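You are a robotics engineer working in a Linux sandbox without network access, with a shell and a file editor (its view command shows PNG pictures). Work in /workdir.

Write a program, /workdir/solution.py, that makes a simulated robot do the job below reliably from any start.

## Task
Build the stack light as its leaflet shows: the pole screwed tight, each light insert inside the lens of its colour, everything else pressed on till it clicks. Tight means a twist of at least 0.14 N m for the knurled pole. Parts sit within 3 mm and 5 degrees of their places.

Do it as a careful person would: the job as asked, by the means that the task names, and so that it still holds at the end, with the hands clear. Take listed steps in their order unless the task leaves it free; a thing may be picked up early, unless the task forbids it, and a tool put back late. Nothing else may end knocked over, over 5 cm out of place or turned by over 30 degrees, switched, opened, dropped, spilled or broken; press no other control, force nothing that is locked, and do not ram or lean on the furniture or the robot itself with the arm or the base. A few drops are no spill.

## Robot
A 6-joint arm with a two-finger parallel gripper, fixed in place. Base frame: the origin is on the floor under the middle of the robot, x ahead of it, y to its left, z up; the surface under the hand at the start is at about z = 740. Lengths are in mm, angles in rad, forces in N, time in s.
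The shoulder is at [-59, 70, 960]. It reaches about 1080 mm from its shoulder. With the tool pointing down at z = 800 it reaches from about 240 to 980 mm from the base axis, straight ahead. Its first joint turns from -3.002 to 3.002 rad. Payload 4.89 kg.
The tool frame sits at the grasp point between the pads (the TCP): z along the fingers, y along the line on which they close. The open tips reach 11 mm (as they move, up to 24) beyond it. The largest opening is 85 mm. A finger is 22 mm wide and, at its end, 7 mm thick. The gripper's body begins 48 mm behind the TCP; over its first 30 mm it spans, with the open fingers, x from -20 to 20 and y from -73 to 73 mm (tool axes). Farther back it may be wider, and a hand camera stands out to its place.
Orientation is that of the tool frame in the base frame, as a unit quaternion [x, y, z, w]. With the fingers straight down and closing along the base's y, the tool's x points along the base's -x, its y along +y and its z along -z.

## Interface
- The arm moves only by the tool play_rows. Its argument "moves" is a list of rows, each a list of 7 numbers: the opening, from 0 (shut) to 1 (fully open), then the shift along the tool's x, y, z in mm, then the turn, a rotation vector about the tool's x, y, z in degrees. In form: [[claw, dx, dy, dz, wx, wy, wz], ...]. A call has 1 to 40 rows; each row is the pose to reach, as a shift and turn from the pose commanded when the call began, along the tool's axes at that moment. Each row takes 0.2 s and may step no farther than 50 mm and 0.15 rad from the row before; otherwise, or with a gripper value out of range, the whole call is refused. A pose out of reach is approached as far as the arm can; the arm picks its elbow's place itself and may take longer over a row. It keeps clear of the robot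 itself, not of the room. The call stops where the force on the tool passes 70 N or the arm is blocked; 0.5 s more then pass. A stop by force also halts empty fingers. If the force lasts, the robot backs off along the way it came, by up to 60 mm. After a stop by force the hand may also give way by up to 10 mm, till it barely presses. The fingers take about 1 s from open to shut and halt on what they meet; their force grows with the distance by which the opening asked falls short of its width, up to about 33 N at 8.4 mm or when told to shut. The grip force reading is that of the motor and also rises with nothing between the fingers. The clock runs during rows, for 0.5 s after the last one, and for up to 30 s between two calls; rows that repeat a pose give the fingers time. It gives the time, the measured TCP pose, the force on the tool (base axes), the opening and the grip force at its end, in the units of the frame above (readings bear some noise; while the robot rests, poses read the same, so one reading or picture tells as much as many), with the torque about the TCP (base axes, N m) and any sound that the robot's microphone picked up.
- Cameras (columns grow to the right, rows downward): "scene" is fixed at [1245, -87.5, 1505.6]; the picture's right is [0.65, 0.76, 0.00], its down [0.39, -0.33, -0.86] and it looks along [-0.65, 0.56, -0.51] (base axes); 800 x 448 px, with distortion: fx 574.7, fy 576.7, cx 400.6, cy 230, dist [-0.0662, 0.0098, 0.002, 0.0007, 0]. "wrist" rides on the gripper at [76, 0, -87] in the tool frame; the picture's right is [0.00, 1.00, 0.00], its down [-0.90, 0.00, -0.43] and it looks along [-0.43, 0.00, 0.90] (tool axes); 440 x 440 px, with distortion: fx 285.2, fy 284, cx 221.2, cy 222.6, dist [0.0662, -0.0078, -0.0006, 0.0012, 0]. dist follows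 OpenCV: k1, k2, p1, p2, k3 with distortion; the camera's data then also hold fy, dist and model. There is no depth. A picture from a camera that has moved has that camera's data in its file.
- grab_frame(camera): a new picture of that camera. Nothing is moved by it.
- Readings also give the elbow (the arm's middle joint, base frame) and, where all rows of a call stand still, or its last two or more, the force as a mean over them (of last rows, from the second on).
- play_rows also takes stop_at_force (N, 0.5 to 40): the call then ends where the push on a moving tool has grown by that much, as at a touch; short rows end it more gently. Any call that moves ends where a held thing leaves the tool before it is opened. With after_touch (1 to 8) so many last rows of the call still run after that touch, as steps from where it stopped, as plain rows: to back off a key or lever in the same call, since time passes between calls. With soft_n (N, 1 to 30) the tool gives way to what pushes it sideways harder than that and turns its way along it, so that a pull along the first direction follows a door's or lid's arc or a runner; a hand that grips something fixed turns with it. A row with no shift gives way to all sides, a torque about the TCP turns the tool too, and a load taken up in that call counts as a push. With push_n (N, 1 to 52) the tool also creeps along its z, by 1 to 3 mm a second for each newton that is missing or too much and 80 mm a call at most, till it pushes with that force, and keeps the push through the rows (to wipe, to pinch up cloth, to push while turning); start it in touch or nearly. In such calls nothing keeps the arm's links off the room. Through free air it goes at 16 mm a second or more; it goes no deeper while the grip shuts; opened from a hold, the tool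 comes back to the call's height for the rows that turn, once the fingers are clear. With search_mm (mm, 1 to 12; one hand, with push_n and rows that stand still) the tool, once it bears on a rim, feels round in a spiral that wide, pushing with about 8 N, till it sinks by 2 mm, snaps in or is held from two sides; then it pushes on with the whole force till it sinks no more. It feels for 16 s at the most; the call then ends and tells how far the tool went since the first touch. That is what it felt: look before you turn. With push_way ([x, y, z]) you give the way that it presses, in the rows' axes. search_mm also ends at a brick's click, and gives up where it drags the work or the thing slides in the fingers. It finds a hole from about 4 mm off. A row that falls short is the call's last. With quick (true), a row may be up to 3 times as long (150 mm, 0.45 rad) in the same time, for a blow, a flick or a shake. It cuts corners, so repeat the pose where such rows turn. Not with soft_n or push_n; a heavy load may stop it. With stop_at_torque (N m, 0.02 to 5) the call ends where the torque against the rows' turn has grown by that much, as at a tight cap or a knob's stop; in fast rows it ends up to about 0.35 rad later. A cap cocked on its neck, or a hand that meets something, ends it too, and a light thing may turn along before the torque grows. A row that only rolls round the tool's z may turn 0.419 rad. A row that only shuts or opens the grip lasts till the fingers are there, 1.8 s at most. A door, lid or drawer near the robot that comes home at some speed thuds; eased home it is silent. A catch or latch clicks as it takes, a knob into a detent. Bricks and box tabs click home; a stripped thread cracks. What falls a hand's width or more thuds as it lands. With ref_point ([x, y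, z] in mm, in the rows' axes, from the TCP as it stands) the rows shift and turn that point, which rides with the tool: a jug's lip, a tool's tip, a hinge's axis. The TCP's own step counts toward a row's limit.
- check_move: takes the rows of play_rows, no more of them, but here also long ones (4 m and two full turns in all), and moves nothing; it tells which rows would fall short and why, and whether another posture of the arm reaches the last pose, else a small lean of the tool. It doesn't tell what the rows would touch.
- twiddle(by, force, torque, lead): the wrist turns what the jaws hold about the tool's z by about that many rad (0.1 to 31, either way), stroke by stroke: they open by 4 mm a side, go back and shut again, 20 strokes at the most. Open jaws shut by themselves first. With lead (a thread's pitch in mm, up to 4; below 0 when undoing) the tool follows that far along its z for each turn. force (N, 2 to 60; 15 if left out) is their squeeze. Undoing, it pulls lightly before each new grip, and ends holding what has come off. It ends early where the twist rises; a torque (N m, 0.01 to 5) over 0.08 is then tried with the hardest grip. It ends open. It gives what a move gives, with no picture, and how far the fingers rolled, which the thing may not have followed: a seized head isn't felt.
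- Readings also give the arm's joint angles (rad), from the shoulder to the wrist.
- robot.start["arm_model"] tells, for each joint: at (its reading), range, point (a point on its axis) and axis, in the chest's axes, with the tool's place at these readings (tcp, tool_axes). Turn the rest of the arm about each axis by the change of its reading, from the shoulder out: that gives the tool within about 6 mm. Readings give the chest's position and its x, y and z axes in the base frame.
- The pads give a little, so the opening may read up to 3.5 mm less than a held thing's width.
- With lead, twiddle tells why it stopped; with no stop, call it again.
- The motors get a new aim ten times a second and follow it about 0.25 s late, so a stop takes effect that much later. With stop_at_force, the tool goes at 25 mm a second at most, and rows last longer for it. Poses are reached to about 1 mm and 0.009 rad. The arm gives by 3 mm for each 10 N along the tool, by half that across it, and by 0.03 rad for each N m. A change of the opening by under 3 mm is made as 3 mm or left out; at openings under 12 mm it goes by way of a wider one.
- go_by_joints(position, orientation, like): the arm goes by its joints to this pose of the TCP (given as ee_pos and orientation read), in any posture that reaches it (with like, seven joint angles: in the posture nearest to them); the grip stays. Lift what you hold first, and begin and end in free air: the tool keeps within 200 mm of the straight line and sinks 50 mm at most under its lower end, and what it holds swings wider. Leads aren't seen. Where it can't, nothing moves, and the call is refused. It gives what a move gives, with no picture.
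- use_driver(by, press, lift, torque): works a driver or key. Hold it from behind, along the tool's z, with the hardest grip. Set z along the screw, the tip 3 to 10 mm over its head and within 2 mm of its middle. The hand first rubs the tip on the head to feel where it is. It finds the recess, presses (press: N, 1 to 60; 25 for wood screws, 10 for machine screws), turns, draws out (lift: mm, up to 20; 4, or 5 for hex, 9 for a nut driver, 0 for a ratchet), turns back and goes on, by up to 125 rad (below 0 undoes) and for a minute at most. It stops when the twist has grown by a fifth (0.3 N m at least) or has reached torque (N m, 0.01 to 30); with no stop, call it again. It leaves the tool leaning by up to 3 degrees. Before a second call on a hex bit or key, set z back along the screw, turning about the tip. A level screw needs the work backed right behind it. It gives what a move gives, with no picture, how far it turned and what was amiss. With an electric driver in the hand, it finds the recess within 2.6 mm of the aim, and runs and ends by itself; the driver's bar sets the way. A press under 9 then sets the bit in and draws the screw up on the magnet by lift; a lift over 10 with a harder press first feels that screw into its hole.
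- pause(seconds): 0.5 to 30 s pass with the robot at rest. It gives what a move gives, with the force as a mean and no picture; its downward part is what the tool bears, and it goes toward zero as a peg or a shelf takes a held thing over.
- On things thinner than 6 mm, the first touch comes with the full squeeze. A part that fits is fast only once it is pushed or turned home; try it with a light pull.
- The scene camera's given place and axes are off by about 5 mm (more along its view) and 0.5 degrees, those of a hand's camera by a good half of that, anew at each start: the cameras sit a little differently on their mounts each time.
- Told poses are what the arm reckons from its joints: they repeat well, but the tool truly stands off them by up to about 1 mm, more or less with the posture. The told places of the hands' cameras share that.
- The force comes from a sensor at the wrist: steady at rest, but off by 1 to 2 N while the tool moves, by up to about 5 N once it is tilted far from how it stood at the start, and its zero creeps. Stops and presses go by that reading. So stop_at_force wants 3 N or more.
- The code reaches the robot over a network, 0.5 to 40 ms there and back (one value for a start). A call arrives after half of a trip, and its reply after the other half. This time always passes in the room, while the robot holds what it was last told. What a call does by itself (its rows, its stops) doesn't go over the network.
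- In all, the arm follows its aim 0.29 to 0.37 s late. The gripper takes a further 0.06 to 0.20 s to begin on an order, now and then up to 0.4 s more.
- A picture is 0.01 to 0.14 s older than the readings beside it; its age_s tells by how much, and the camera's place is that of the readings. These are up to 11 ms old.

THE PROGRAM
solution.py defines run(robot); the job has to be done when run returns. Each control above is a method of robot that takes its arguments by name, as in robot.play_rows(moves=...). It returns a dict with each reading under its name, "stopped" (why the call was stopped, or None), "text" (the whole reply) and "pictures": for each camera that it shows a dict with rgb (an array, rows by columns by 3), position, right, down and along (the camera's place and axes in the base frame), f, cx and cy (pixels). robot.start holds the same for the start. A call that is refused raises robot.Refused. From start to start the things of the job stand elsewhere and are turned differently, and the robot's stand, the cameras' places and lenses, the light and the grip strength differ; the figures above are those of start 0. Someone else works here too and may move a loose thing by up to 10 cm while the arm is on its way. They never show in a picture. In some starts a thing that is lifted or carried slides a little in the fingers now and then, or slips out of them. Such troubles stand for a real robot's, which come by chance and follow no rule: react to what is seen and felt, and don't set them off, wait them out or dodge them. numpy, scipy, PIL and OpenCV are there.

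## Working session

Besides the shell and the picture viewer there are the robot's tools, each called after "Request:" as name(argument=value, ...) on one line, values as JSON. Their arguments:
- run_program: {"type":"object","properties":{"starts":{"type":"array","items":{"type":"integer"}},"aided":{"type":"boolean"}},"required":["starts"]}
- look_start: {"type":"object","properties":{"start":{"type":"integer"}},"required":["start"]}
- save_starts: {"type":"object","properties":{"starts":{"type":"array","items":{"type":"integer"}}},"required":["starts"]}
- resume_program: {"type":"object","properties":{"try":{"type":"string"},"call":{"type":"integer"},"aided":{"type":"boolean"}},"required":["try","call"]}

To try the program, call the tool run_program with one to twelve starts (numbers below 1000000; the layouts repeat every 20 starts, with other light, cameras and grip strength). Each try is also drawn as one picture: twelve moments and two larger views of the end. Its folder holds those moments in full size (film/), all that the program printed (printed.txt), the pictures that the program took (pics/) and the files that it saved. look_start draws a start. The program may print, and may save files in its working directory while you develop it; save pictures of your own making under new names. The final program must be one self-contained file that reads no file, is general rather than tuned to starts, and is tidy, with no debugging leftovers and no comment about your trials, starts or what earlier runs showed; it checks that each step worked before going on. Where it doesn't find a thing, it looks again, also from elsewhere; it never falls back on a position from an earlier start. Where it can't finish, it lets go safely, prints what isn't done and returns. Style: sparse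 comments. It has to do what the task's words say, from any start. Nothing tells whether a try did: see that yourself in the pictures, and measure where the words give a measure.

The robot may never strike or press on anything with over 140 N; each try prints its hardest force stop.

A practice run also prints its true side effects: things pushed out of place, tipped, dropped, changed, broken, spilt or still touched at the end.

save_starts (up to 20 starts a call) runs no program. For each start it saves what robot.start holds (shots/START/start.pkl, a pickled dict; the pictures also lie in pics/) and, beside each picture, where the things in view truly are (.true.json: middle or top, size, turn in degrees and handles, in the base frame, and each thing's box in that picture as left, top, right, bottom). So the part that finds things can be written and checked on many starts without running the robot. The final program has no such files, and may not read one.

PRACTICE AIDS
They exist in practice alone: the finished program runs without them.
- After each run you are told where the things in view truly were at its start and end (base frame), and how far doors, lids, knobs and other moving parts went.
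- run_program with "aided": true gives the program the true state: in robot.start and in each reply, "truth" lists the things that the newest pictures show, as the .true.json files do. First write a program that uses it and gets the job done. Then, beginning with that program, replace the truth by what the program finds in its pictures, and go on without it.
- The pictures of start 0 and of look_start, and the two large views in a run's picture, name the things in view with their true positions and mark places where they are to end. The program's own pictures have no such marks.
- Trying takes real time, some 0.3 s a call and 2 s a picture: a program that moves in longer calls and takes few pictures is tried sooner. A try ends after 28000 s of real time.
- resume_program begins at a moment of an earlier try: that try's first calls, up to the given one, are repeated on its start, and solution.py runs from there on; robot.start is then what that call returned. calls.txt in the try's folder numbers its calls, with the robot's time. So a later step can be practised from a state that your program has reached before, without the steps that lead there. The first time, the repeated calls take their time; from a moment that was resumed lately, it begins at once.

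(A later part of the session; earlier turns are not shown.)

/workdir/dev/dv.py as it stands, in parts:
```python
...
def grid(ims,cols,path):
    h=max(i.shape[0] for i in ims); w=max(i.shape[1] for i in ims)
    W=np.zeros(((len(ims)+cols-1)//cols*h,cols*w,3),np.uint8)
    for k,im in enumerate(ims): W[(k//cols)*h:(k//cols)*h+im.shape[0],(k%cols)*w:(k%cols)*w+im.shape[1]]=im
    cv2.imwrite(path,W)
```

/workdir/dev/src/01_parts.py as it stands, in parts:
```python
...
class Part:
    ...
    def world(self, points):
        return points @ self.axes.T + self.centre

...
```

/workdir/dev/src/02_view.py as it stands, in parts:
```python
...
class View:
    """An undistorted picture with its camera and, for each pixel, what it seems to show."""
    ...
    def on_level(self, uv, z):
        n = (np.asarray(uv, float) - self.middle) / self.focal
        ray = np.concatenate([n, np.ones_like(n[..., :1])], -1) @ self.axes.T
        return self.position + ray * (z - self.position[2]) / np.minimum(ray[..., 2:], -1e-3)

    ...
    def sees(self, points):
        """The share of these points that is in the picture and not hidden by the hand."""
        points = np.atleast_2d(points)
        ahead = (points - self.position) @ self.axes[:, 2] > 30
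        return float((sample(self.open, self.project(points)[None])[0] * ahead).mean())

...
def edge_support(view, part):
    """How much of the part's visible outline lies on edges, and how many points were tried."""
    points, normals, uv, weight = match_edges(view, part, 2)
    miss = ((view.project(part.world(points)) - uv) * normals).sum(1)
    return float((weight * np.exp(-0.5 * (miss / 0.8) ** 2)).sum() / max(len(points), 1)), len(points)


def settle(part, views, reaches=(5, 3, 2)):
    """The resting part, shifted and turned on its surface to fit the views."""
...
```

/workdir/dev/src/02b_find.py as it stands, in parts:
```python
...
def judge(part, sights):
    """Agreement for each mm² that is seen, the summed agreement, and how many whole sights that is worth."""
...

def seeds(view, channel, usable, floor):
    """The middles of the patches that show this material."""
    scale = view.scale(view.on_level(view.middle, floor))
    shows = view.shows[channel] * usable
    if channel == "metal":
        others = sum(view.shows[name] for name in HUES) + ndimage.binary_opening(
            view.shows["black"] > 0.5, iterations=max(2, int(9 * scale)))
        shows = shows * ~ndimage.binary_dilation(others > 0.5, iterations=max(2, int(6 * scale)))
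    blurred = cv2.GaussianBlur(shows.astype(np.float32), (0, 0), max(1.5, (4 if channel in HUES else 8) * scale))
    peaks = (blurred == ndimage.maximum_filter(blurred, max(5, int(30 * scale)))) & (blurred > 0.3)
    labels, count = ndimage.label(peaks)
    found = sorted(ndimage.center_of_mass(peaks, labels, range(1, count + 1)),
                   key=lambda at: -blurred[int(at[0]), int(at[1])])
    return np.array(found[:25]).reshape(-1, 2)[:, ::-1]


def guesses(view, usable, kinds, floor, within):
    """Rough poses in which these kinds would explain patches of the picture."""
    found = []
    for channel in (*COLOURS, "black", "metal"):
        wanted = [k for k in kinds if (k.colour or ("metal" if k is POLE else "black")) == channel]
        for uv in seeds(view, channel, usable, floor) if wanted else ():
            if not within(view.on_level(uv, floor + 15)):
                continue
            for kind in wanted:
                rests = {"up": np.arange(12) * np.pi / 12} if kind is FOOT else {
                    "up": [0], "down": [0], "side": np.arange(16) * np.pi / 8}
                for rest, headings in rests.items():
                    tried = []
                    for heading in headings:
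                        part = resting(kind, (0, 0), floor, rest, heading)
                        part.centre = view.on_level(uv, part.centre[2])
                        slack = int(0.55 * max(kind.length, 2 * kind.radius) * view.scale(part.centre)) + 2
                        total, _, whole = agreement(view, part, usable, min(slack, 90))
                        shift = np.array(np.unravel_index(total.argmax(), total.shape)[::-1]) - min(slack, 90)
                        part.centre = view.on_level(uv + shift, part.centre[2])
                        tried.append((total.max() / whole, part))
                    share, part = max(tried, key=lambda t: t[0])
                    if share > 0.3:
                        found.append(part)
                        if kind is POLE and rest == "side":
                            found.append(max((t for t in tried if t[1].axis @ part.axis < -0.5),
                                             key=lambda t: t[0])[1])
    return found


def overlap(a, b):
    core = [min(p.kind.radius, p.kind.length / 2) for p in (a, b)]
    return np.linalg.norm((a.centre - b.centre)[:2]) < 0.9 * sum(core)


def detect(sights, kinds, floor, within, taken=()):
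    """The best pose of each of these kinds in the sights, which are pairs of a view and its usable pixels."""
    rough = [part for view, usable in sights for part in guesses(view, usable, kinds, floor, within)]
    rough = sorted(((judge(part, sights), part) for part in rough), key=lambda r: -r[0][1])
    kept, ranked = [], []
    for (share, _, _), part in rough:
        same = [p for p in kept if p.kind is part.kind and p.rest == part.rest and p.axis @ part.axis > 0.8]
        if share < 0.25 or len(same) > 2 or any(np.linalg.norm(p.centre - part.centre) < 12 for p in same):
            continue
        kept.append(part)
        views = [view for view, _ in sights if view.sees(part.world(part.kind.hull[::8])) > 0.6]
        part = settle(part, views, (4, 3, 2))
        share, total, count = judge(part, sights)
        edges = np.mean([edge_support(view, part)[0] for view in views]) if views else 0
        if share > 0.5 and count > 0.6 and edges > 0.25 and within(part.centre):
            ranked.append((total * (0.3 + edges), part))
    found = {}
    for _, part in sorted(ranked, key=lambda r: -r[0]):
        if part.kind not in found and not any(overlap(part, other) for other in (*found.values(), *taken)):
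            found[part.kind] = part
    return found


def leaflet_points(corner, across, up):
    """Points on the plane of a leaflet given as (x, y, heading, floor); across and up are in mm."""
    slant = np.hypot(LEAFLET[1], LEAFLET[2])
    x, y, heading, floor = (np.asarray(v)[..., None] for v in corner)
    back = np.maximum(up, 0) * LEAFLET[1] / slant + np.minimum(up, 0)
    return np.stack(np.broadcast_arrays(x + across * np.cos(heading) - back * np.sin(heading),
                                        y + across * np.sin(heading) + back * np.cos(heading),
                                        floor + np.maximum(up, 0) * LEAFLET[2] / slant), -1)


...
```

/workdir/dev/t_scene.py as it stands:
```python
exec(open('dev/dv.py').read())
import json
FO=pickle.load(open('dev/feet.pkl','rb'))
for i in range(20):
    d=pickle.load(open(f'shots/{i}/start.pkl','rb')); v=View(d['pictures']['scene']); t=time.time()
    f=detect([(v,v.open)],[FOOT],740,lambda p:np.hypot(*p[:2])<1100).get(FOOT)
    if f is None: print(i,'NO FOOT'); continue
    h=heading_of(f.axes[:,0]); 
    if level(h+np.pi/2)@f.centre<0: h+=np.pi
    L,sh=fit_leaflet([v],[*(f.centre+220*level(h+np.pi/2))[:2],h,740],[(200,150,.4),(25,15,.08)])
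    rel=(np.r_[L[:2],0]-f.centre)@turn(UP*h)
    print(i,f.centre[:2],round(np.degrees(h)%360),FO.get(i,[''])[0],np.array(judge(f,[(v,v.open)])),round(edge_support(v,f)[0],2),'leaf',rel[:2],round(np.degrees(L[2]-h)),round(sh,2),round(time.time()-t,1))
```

View /workdir/view/a.png

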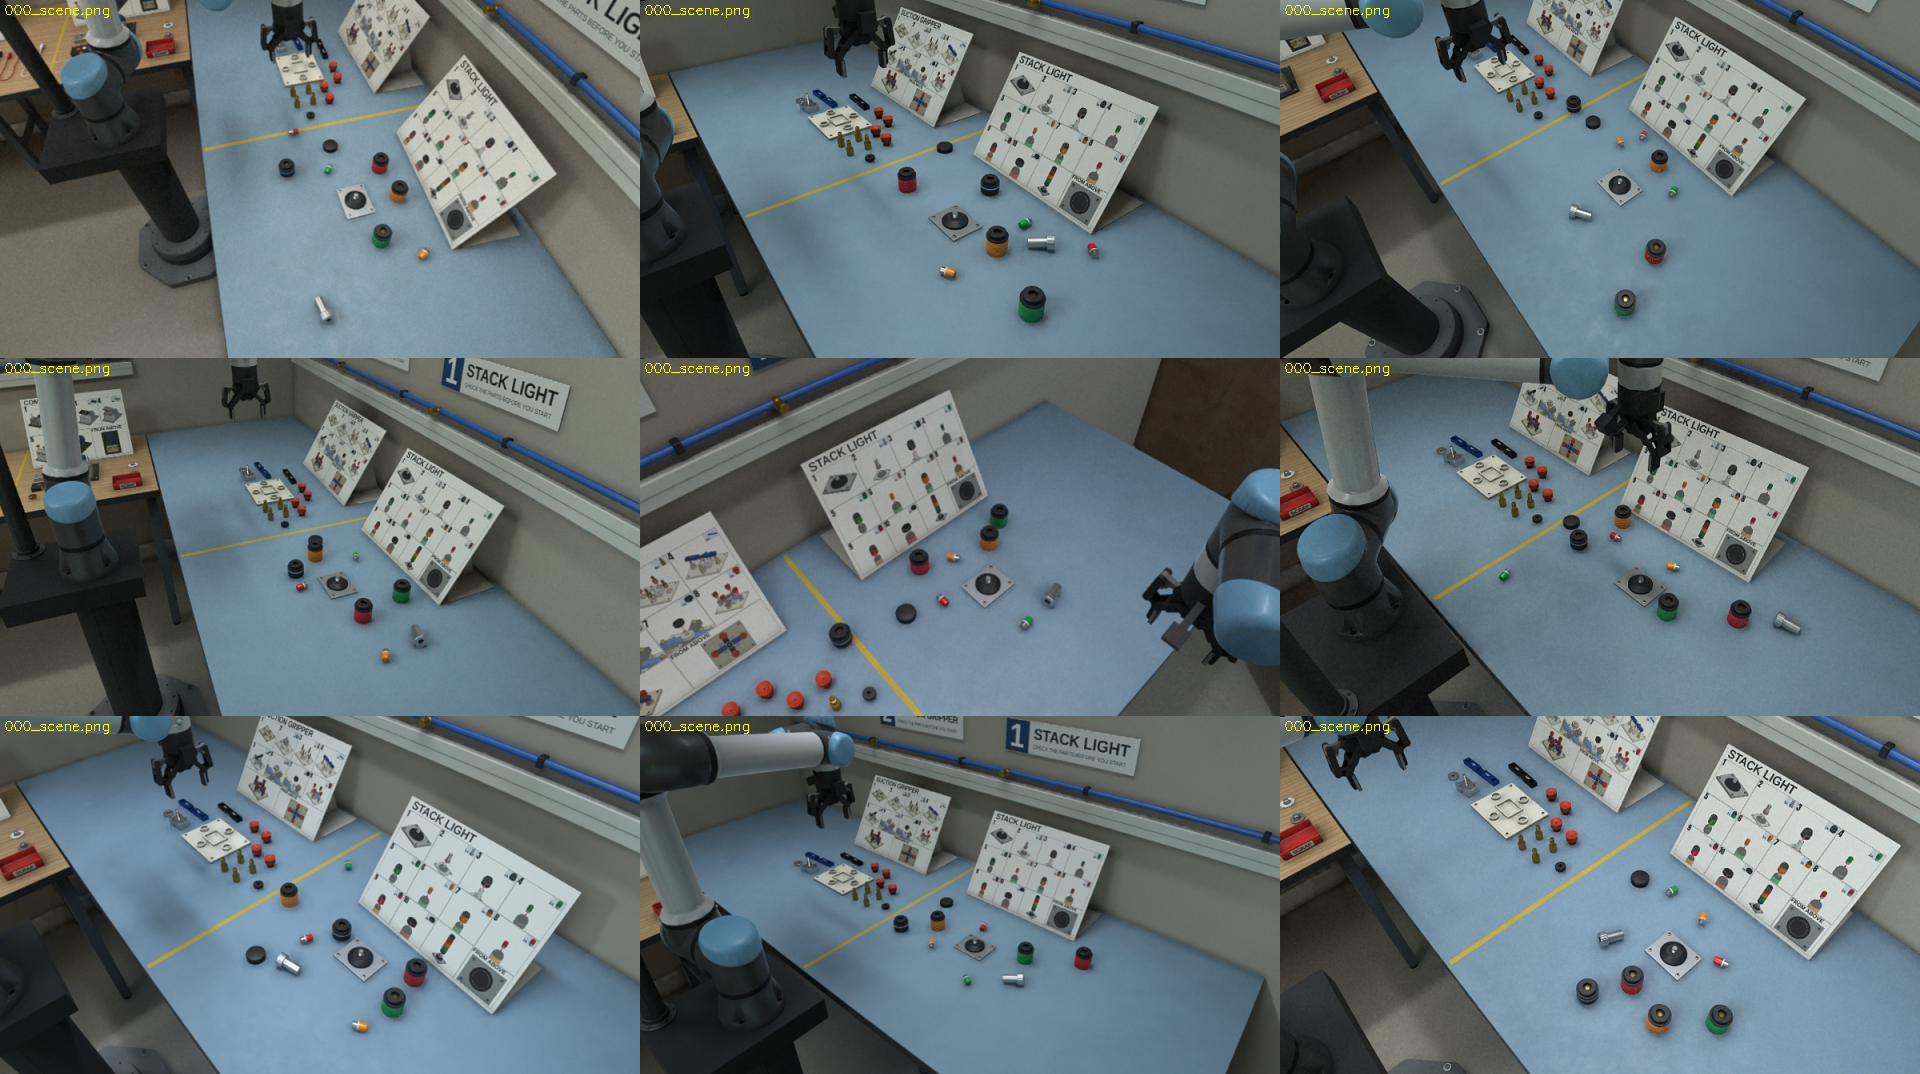

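```bash
cd /workdir; python - <<'E'
import re
s=open('dev/src/02b_find.py').read()
s=s.replace('''def seeds(view, channel, usable, floor):
    """The middles of the patches that show this material."""''','''def seeds(view, channel, usable, floor, within):
    """The middles of the patches on the bench that show this material."""''')
s=s.replace('''    labels, count = ndimage.label(peaks)
    found = sorted(ndimage.center_of_mass(peaks, labels, range(1, count + 1)),
                   key=lambda at: -blurred[int(at[0]), int(at[1])])
    return np.array(found[:25]).reshape(-1, 2)[:, ::-1]
''','''    size = (int(110 * scale) | 1,) * 2
    peaks &= cv2.blur(view.shows["table"] * view.open, size) > 0.15 * cv2.blur(view.open, size)
    labels, count = ndimage.label(peaks)
    found = [np.array(at[::-1]) for at in ndimage.center_of_mass(peaks, labels, range(1, count + 1))]
    found = [uv for uv in found if within(view.on_level(uv, floor + 15))]
    return sorted(found, key=lambda uv: -blurred[int(uv[1]), int(uv[0])])[:30]
''')
s=s.replace('''        for uv in seeds(view, channel, usable, floor) if wanted else ():
            if not within(view.on_level(uv, floor + 15)):
                continue
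''','''        for uv in seeds(view, channel, usable, floor, within) if wanted else ():
''')
open('dev/src/02b_find.py','w').write(s)
E
python dev/t_scene.py
```

```text
0 [431.52 634.74] 360 [420. 625.] [   0.96 4634.95    1.  ] 0.88 leaf [ -5. 217.] 1 0.95 0.9
1 [367.77 632.42] 360 [370. 625.] [   1.01 5133.29    1.  ] 0.78 leaf [-12.5 220. ] 2 0.92 1.3
2 [467.63 628.14] 0 [470. 625.] [   0.93 6248.57    1.  ] 0.93 leaf [ -4.86 202.33] -2 0.92 1.1
3 [331.57 565.08] 0 [320. 575.] [   0.94 4829.58    1.  ] 0.84 leaf [ -5. 212.] 0 1.0 1.0
4 [263.19 724.67] 360 [270. 725.] [   0.95 6306.4     1.  ] 0.9 leaf [ -5. 216.] 0 0.99 0.7
5 [365.86 557.29] 0 [370. 575.] [   0.94 5986.69    1.  ] 0.82 leaf [ -5. 213.] 0 1.0 0.6
6 [297.07 622.58] 359 [320. 625.] [   1.03 5192.09    1.  ] 0.84 leaf [-34.81 207.34] 5 0.83 0.7
7 NO FOOT
8 NO FOOT
9 [495.32 537.68] 315 [491.36 534.07] [   0.95 6098.52    1.  ] 0.91 leaf [ 94.74 203.66] 2 0.97 0.7
10 [310.97 667.32] 0  [   0.95 6138.6     1.  ] 0.92 leaf [ -4.79 206.67] 1 0.96 0.8
11 [ 579.06 -316.43] 270 [ 548.19 -293.78] [   1.   6196.53    1.  ] 0.8 leaf [-37.5 191. ] 2 0.87 0.6
12 [473.99 680.1 ] 359 [470. 675.] [   0.94 6013.48    1.  ] 0.87 leaf [ 72.98 117.48] -4 0.98 0.6
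13 [365.14 725.08] 360 [370. 725.] [   0.95 5538.26    1.  ] 0.79 leaf [-12.38 198.5 ] 4 0.97 0.7
14 [317.97 673.62] 0 [320. 675.] [   0.94 6058.05    1.  ] 0.81 leaf [ -5. 215.] 0 1.0 0.6
15 [274.13 571.45] 360 [270. 575.] [   0.96 4922.47    1.  ] 0.87 leaf [ -5. 213.] 0 0.99 0.5
16 [323.81 716.08] 360  [   0.93 6566.8     1.  ] 0.88 leaf [ -0. 212.] 0 1.0 0.8
17 [421.09 566.89] 360 [420. 575.] [   0.91 6411.3     1.  ] 0.88 leaf [ 17.44 190.83] 2 1.0 0.8
18 [411.09 725.93] 360 [420. 725.] [   0.98 6075.68    1.  ] 0.76 leaf [ 17.5 196. ] 1 0.97 1.2
19 [376.54 628.05] 359 [370. 625.] [   0.92 5158.46    1.  ] 0.74 leaf [ 68.1  173.96] -9 0.91 1.0
```

```bash
cd /workdir; cat > dev/t1.py <<'E'
exec(open('dev/dv.py').read())
ims=[]
for i in (7,8):
    d=pickle.load(open(f'shots/{i}/start.pkl','rb')); v=View(d['pictures']['scene'])
    im=v.rgb[...,::-1].astype(np.uint8).copy()
    w=lambda p:np.hypot(*p[:2])<1100
    for uv in seeds(v,'black',v.open,740,w): cv2.circle(im,tuple(int(x) for x in uv),3,(0,255,255),1)
    for p in guesses(v,v.open,[FOOT],740,w):
        q=settle(p,[v],(4,3,2)); print(i,p.centre,q.centre,np.array(judge(p,[(v,v.open)])),np.array(judge(q,[(v,v.open)])),edge_support(v,q))
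    ims+=[im,(np.dstack([v.shows['table'],v.shows['metal'],v.shows['black']])*255).astype(np.uint8)]
grid(ims,2,'view/a.png')
E
python dev/t1.py
```

```text
7 [400.7  309.52 756.  ] [401.17 310.77 756.  ] [   0.6  2998.16    1.  ] [   0.58 2887.48    1.  ] (0.05743388181241454, 123)
7 [374.04 310.36 756.  ] [375.46 310.62 756.  ] [   0.63 3213.07    1.  ] [   0.62 3170.07    1.  ] (0.052284377082407546, 125)
7 [352.03 308.94 756.  ] [349.76 311.3  756.  ] [   0.7  3614.28    1.  ] [   0.64 3344.92    1.  ] (0.0486425441787585, 131)
7 [325.94 309.93 756.  ] [326.22 310.83 756.  ] [   0.73 3854.65    1.  ] [   0.71 3741.      1.  ] (0.05289099120158121, 131)
7 [299.86 309.23 756.  ] [297.15 311.29 756.  ] [   0.8  4306.05    1.  ] [   0.72 3903.23    1.  ] (0.08697994524561306, 135)
7 [279.14 308.09 756.  ] [283.95 310.35 756.  ] [   0.85 4690.57    1.  ] [   0.78 4282.69    1.  ] (0.11280936878229152, 138)
7 [260.55 306.83 756.  ] [267.12 299.84 756.  ] [   0.88 4940.12    1.  ] [   0.87 4818.58    1.  ] (0.17141835111173226, 142)
7 [255.48 305.74 756.  ] [266.13 299.87 756.  ] [   0.89 4970.93    1.  ] [   0.87 4829.      1.  ] (0.16930627952109722, 142)
7 [223.29 194.27 756.  ] [214.58 194.39 756.  ] [   0.78 4606.42    1.  ] [   0.7  4185.94    1.  ] (0.16052000096852492, 165)
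7 [221.68 151.12 756.  ] [215.92 152.86 756.  ] [   0.7  4152.34    1.  ] [   0.68 4035.62    1.  ] (0.10066631391033158, 160)
7 [222.75 237.06 756.  ] [221.93 234.65 756.  ] [   0.81 4723.7     1.  ] [   0.81 4749.84    1.  ] (0.11940303962426033, 160)
7 [511.42 974.41 756.  ] [515.29 976.82 756.  ] [   0.74 3184.54    1.  ] [   0.73 3087.03    1.  ] (0.42485759316429345, 95)
7 [307.28 718.17 756.  ] [308.8  717.16 756.  ] [   0.92 4648.76    1.  ] [   0.93 4676.49    1.  ] (0.8239072138089959, 123)
7 [340.7 857.6 756. ] [338.56 856.81 756.  ] [   0.33 1602.97    1.  ] [   0.34 1653.3     1.  ] (0.21737630222616242, 116)
7 [1005.64  495.26  756.  ] [1020.76  494.33  756.  ] [   0.71 2533.29    1.  ] [   0.62 2207.74    1.  ] (0.19257667407961856, 63)
7 [315.54 957.68 756.  ] [320.67 964.71 756.  ] [   0.33 1624.4     1.  ] [   0.33 1628.05    1.  ] (0.2779166761213568, 118)
7 [ 87.31 300.32 756.  ] [ 84.76 300.1  756.  ] [   0.6 3928.4    1. ] [   0.6  3952.95    1.  ] (0.14056532867124583, 188)
7 [137.02 965.09 756.  ] [140.18 968.7  756.  ] [   0.44 2433.2     1.  ] [   0.48 2661.24    1.  ] (0.24510459729480757, 150)
8 [923.  328.6 756. ] [923.71 329.83 756.  ] [   0.89 5672.11    1.  ] [   0.89 5605.14    1.  ] (0.09354936155076048, 140)
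8 [925.05 304.4  756.  ] [928.11 305.92 756.  ] [   0.95 5995.03    0.99] [   0.93 5866.86    0.99] (0.1158475396550091, 132)
8 [887.09 284.58 756.  ] [883.02 288.55 756.  ] [   0.99 6447.51    1.  ] [   0.98 6343.18    1.  ] (0.15841585496108, 147)
8 [667.21 339.53 756.  ] [665.96 339.27 756.  ] [   0.59 4052.45    1.  ] [   0.57 3962.58    1.  ] (0.16943027296537666, 160)
8 [484.77 250.34 756.  ] [483.86 246.04 756.  ] [   0.98 7520.84    1.  ] [   0.97 7421.26    0.99] (0.14601705502111798, 180)
8 [549.07 933.1  756.  ] [550.97 931.81 756.  ] [   0.85 4882.26    1.  ] [   0.84 4822.65    1.  ] (0.3381397560662203, 116)
8 [636.18 379.07 756.  ] [639.76 383.62 756.  ] [   0.5  3421.66    1.  ] [   0.45 3111.03    1.  ] (0.18903154031472708, 151)
8 [490.08 249.99 756.  ] [489.31 246.08 756.  ] [   0.97 7419.82    1.  ] [   0.97 7459.89    1.  ] (0.14475907906242558, 180)
8 [466.39 251.56 756.  ] [466.13 245.93 756.  ] [   0.98 7423.67    0.97] [   0.98 7279.97    0.95] (0.15947976365084968, 165)
8 [439.24 252.4  756.  ] [439.32 256.09 756.  ] [   0.97 6553.19    0.87] [   0.88 6197.97    0.9 ] (0.038188192571284904, 160)
8 [370.93 669.06 756.  ] [373.1 672.1 756. ] [   0.95 6230.44    1.  ] [   0.94 6271.49    1.  ] (0.7832506173062933, 147)
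8 [634.84 380.28 756.  ] [639.57 383.3  756.  ] [   0.5  3418.48    1.  ] [   0.46 3153.19    1.  ] (0.18387894927776666, 153)
8 [856.47 341.13 756.  ] [857.44 344.24 756.  ] [   0.73 4652.13    1.  ] [   0.69 4415.02    1.  ] (0.16489577138337355, 138)
8 [   7.98 1121.66  756.  ] [   8.83 1117.72  756.  ] [   0.73 4688.08    1.  ] [   0.74 4707.2     1.  ] (0.15843708736487466, 141)
8 [  91.85 1122.43  756.  ] [  90.57 1118.45  756.  ] [   0.69 4186.71    1.  ] [   0.69 4252.69    1.  ] (0.1507577402735822, 137)
8 [447.06 922.13 756.  ] [443.14 922.45 756.  ] [   0.33 1963.16    1.  ] [   0.31 1839.52    1.  ] (0.2783953086373915, 125)
```

View /workdir/view/a.png

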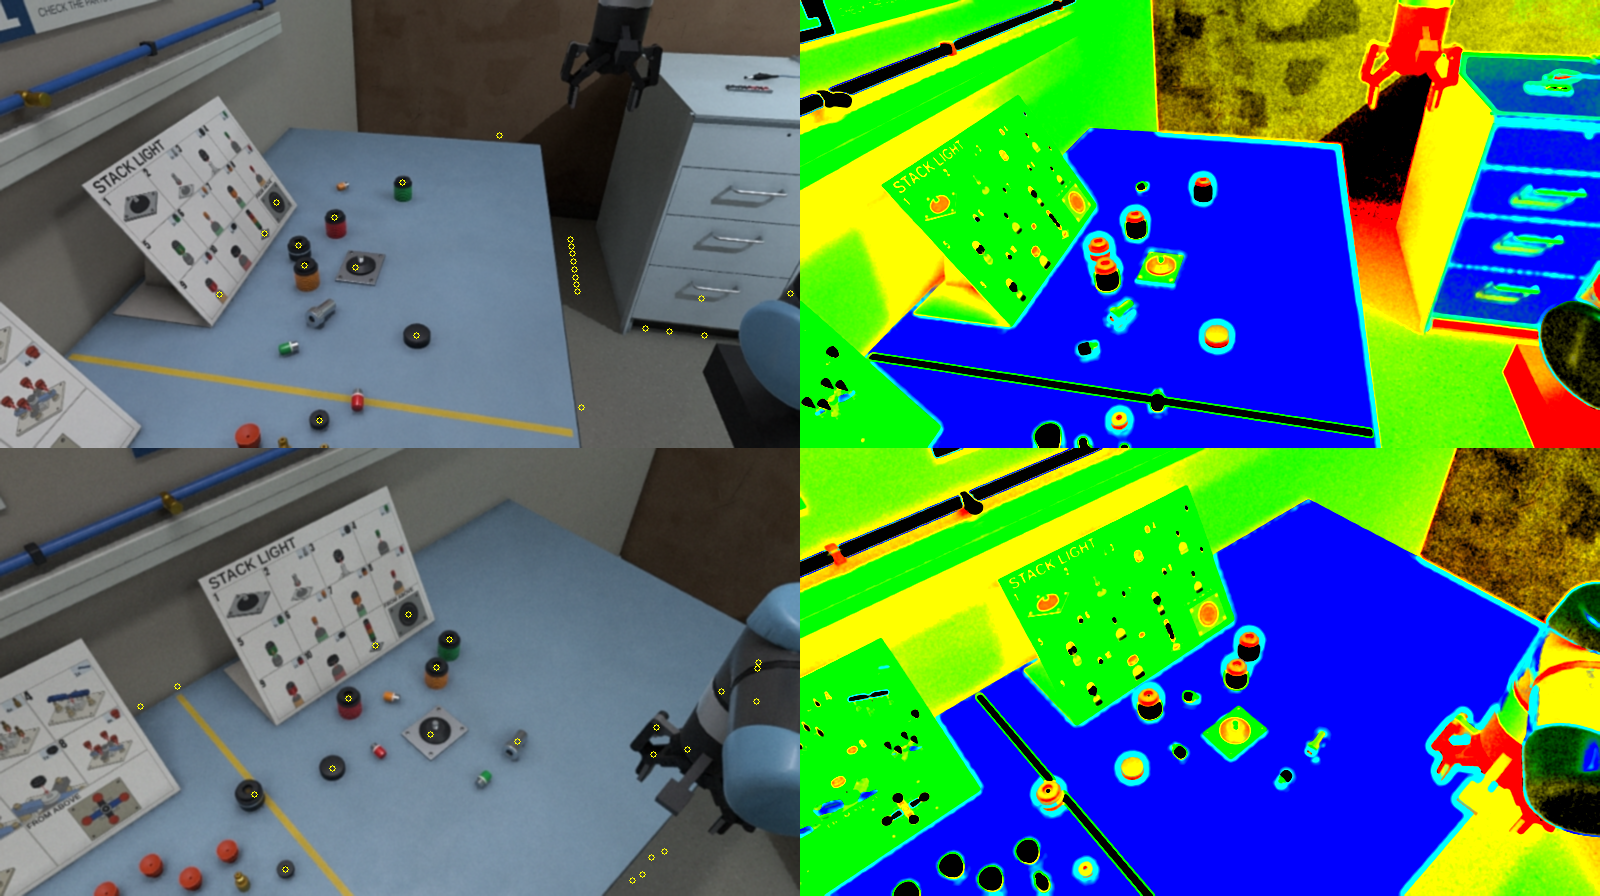

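```bash
cd /workdir; python - <<'E'
s=open('dev/src/02b_find.py').read()
a=s.index('def detect('); b=s.index('def leaflet_points')
s=s[:a]+'''def assess(part, sights):
    """The part settled on the edges, and a score for it that is zero unless it really seems to be there."""
    views = [view for view, _ in sights if view.sees(part.world(part.kind.hull[::8])) > 0.6]
    if not views:
        return part, 0.0
    part = settle(part, views, (4, 3, 2))
    share, total, count = judge(part, sights)
    edges = np.mean([edge_support(view, part)[0] for view in views])
    return part, total * edges if share > 0.5 and count > 0.6 and edges > 0.45 else 0.0


def detect(sights, kinds, floor, within, taken=()):
    """The best pose of each of these kinds in the sights, which are pairs of a view and its usable pixels."""
    rough = [part for view, usable in sights for part in guesses(view, usable, kinds, floor, within)]
    tried, ranked = [], []
    for (share, _, _), part in sorted(((judge(part, sights), part) for part in rough), key=lambda r: -r[0][0]):
        if share > 0.35 and not any(p.kind is part.kind and p.axis @ part.axis > 0.9
                                    and np.linalg.norm(p.centre - part.centre) < 6 for p in tried):
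            tried.append(part)
            ranked.append(assess(part, sights))
    found = {}
    for part, score in sorted(ranked, key=lambda r: -r[1]):
        if score and within(part.centre) and part.kind not in found \\
                and not any(overlap(part, other) for other in (*found.values(), *taken)):
            found[part.kind] = part
    return found


'''+s[b:]
open('dev/src/02b_find.py','w').write(s)
E
python dev/t_scene.py; python - <<'E'
import pickle,pprint
d=pickle.load(open('/workdir/shots/11/start.pkl','rb'))
pprint.pprint(d['arm_model'],width=160); print({k:v for k,v in d.items() if k not in('pictures','arm_model','text')})
for i in range(20):
    d=pickle.load(open(f'/workdir/shots/{i}/start.pkl','rb')); print(i,d['ee_pos'],d['orientation'],d['joint angles'])
E
```

```text
0 [431.52 634.74] 360 [420. 625.] [   0.96 4634.95    1.  ] 0.88 leaf [ -5. 217.] 1 0.95 0.9
1 [367.77 632.42] 360 [370. 625.] [   1.01 5133.29    1.  ] 0.78 leaf [-12.5 220. ] 2 0.92 1.6
2 [467.63 628.14] 0 [470. 625.] [   0.93 6248.57    1.  ] 0.93 leaf [ -4.86 202.33] -2 0.92 1.4
3 [331.57 565.08] 0 [320. 575.] [   0.94 4829.58    1.  ] 0.84 leaf [ -5. 212.] 0 1.0 1.2
4 [263.19 724.67] 360 [270. 725.] [   0.95 6306.4     1.  ] 0.9 leaf [ -5. 216.] 0 0.99 1.2
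5 [365.86 557.29] 0 [370. 575.] [   0.94 5986.69    1.  ] 0.82 leaf [ -5. 213.] 0 1.0 0.9
6 [297.07 622.58] 359 [320. 625.] [   1.03 5192.09    1.  ] 0.84 leaf [-34.81 207.34] 5 0.83 1.4
7 [308.8  717.16] 360  [   0.93 4676.49    1.  ] 0.82 leaf [  7.5 210. ] 0 0.92 2.1
8 [373.1 672.1] 0  [   0.94 6271.49    1.  ] 0.78 leaf [  2.5 212. ] 0 0.96 2.0
9 [495.32 537.68] 315 [491.36 534.07] [   0.95 6098.52    1.  ] 0.91 leaf [ 94.74 203.66] 2 0.97 1.1
10 [310.97 667.32] 0  [   0.95 6138.6     1.  ] 0.92 leaf [ -4.79 206.67] 1 0.96 1.7
11 [ 579.06 -316.43] 270 [ 548.19 -293.78] [   1.   6196.53    1.  ] 0.8 leaf [-37.5 191. ] 2 0.87 1.1
12 [473.99 680.1 ] 359 [470. 675.] [   0.94 6013.48    1.  ] 0.87 leaf [ 72.98 117.48] -4 0.98 1.0
13 [365.14 725.08] 360 [370. 725.] [   0.95 5538.26    1.  ] 0.79 leaf [-12.38 198.5 ] 4 0.97 1.7
14 [317.97 673.62] 0 [320. 675.] [   0.94 6058.05    1.  ] 0.81 leaf [ -5. 215.] 0 1.0 1.1
15 [274.13 571.45] 360 [270. 575.] [   0.96 4922.47    1.  ] 0.87 leaf [ -5. 213.] 0 0.99 1.0
16 [323.81 716.08] 360  [   0.93 6566.8     1.  ] 0.88 leaf [ -0. 212.] 0 1.0 1.3
17 [421.09 566.89] 360 [420. 575.] [   0.91 6411.3     1.  ] 0.88 leaf [ 17.44 190.83] 2 1.0 1.7
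18 [411.09 725.93] 360 [420. 725.] [   0.98 6075.68    1.  ] 0.76 leaf [ 17.5 196. ] 1 0.97 1.4
19 [376.54 628.05] 359 [370. 625.] [   0.92 5158.46    1.  ] 0.74 leaf [ 68.1  173.96] -9 0.91 2.7
{'at': [-0.72693, 0.19111, 0.0, 1.49557, 1.68651, 1.5708, -0.72641],
 'axis': [[0.0, 0.0, 1.0], [0.6645, 0.7473, 0.0], [0.0, 0.0, 0.0], [0.6645, 0.7473, 0.0], [-0.6645, -0.7473, 0.0], [-0.7473, 0.6645, 0.0], [0.0, 0.0, -1.0]],
 'point': [[60.0, 0.0, 0.0],
           [151.7, 103.1, 0.0],
           [151.7, 103.1, 0.0],
           [125.0, -48.4, 417.3],
           [415.9, -307.2, 372.0],
           [500.3, -212.3, 372.0],
           [575.1, -278.7, 272.0]],
 'range': [[-2.96706, 2.96706], [-1.65806, 1.95477], [0.0, 0.0], [0.03491, 2.86234], [-1.15192, 4.76475], [-2.96706, 2.96706], [-3.05433, 3.05433]],
 'slides': [False, False, False, False, False, False, False],
 'tcp': [575.1, -278.7, 129.9],
 'tool_axes': [[-1.0, 0.0005, 0.0], [0.0005, 1.0, 0.0], [0.0, 0.0, -1.0]]}
{'stopped': None, 'time': 0.0, 'ee_pos': [574.8, -278.9, 1089.9], 'orientation': [0.001, 1.0, 0.0, 0.0], 'ft_force': [0.0, 0.0, 0.0], 'wrist_torque': [0.0, 0.0, 0.0], 'opening': 85.2, 'grasp_force': 0.0, 'joint angles': [-0.726, 0.192, 0.0, 1.496, 1.686, 1.571, -0.726], 'elbow': [125.1, -48.0, 1376.9], 'chest position': [0.1, -0.0, 960.0], 'chest axes': [[1.0, -0.0004, 0.0], [0.0004, 1.0, 0.0], [0.0, 0.0, 1.0]]}
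0 [223.8, 540.6, 1026.4] [0.0, 1.0, 0.0, 0.0] [1.037, 0.171, 0.0, 1.684, 1.857, 1.571, 1.037]
1 [136.8, 519.4, 995.4] [0.0, 1.0, 0.0, 0.0] [1.166, 0.103, 0.0, 1.847, 1.95, 1.571, 1.168]
2 [147.1, 536.6, 1004.6] [0.0, 1.0, 0.0, 0.0] [1.161, 0.14, 0.0, 1.782, 1.92, 1.571, 1.161]
3 [112.0, 491.4, 1062.2] [0.0, 1.0, 0.0, 0.0] [1.19, -0.019, 0.0, 1.796, 1.777, 1.571, 1.192]
4 [38.8, 528.0, 1084.7] [0.001, 1.0, -0.001, -0.001] [1.354, 0.056, 0.0, 1.662, 1.716, 1.571, 1.356]
5 [137.7, 463.1, 1044.6] [0.001, 1.0, 0.001, -0.001] [1.114, -0.072, 0.0, 1.894, 1.824, 1.567, 1.115]
6 [-146.2, 522.0, 1095.8] [-0.001, 1.0, 0.0, 0.0] [1.705, 0.131, 0.0, 1.55, 1.681, 1.571, 1.705]
7 [406.1, 317.7, 1077.6] [0.0, 1.0, 0.0, 0.0] [0.454, -0.086, 0.0, 1.82, 1.733, 1.571, 0.452]
8 [368.8, 281.0, 1024.9] [0.0, 1.0, 0.0, -0.001] [0.412, -0.19, 0.0, 2.046, 1.855, 1.571, 0.412]
9 [311.5, 462.0, 1040.6] [0.0, 1.0, 0.0, 0.0] [0.815, 0.072, 0.0, 1.761, 1.833, 1.571, 0.813]
10 [317.8, 383.0, 1008.6] [0.0, 1.0, 0.0, 0.0] [0.684, -0.063, 0.0, 1.983, 1.92, 1.571, 0.684]
11 [574.8, -278.9, 1089.9] [0.001, 1.0, 0.0, 0.0] [-0.726, 0.192, 0.0, 1.496, 1.686, 1.571, -0.726]
12 [-59.5, 584.1, 996.9] [0.002, 1.0, 0.0, 0.001] [1.546, 0.265, 0.0, 1.648, 1.913, 1.573, 1.55]
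13 [100.2, 480.8, 1022.9] [0.0, 1.0, 0.0, 0.0] [1.206, -0.023, 0.0, 1.904, 1.881, 1.571, 1.206]
14 [-224.0, 556.8, 1046.6] [0.0, 1.0, 0.0, 0.0] [1.827, 0.302, 0.0, 1.468, 1.77, 1.571, 1.827]
15 [-150.0, 439.2, 1075.9] [0.0, 1.0, 0.0, 0.0] [1.738, -0.044, 0.0, 1.784, 1.742, 1.571, 1.738]
16 [-215.6, 422.6, 1078.7] [0.0, 1.0, 0.0, 0.0] [1.88, -0.002, 0.0, 1.737, 1.737, 1.571, 1.88]
17 [121.7, 544.4, 995.2] [0.0, 1.0, 0.001, -0.001] [1.21, 0.155, 0.0, 1.789, 1.944, 1.569, 1.211]
18 [31.0, 520.4, 1037.2] [0.0, 1.0, -0.001, 0.0] [1.367, 0.061, 0.0, 1.78, 1.84, 1.571, 1.367]
19 [264.3, 567.1, 1074.9] [0.0, 1.0, 0.0, 0.0] [1.0, 0.237, 0.0, 1.478, 1.714, 1.571, 1.002]
```

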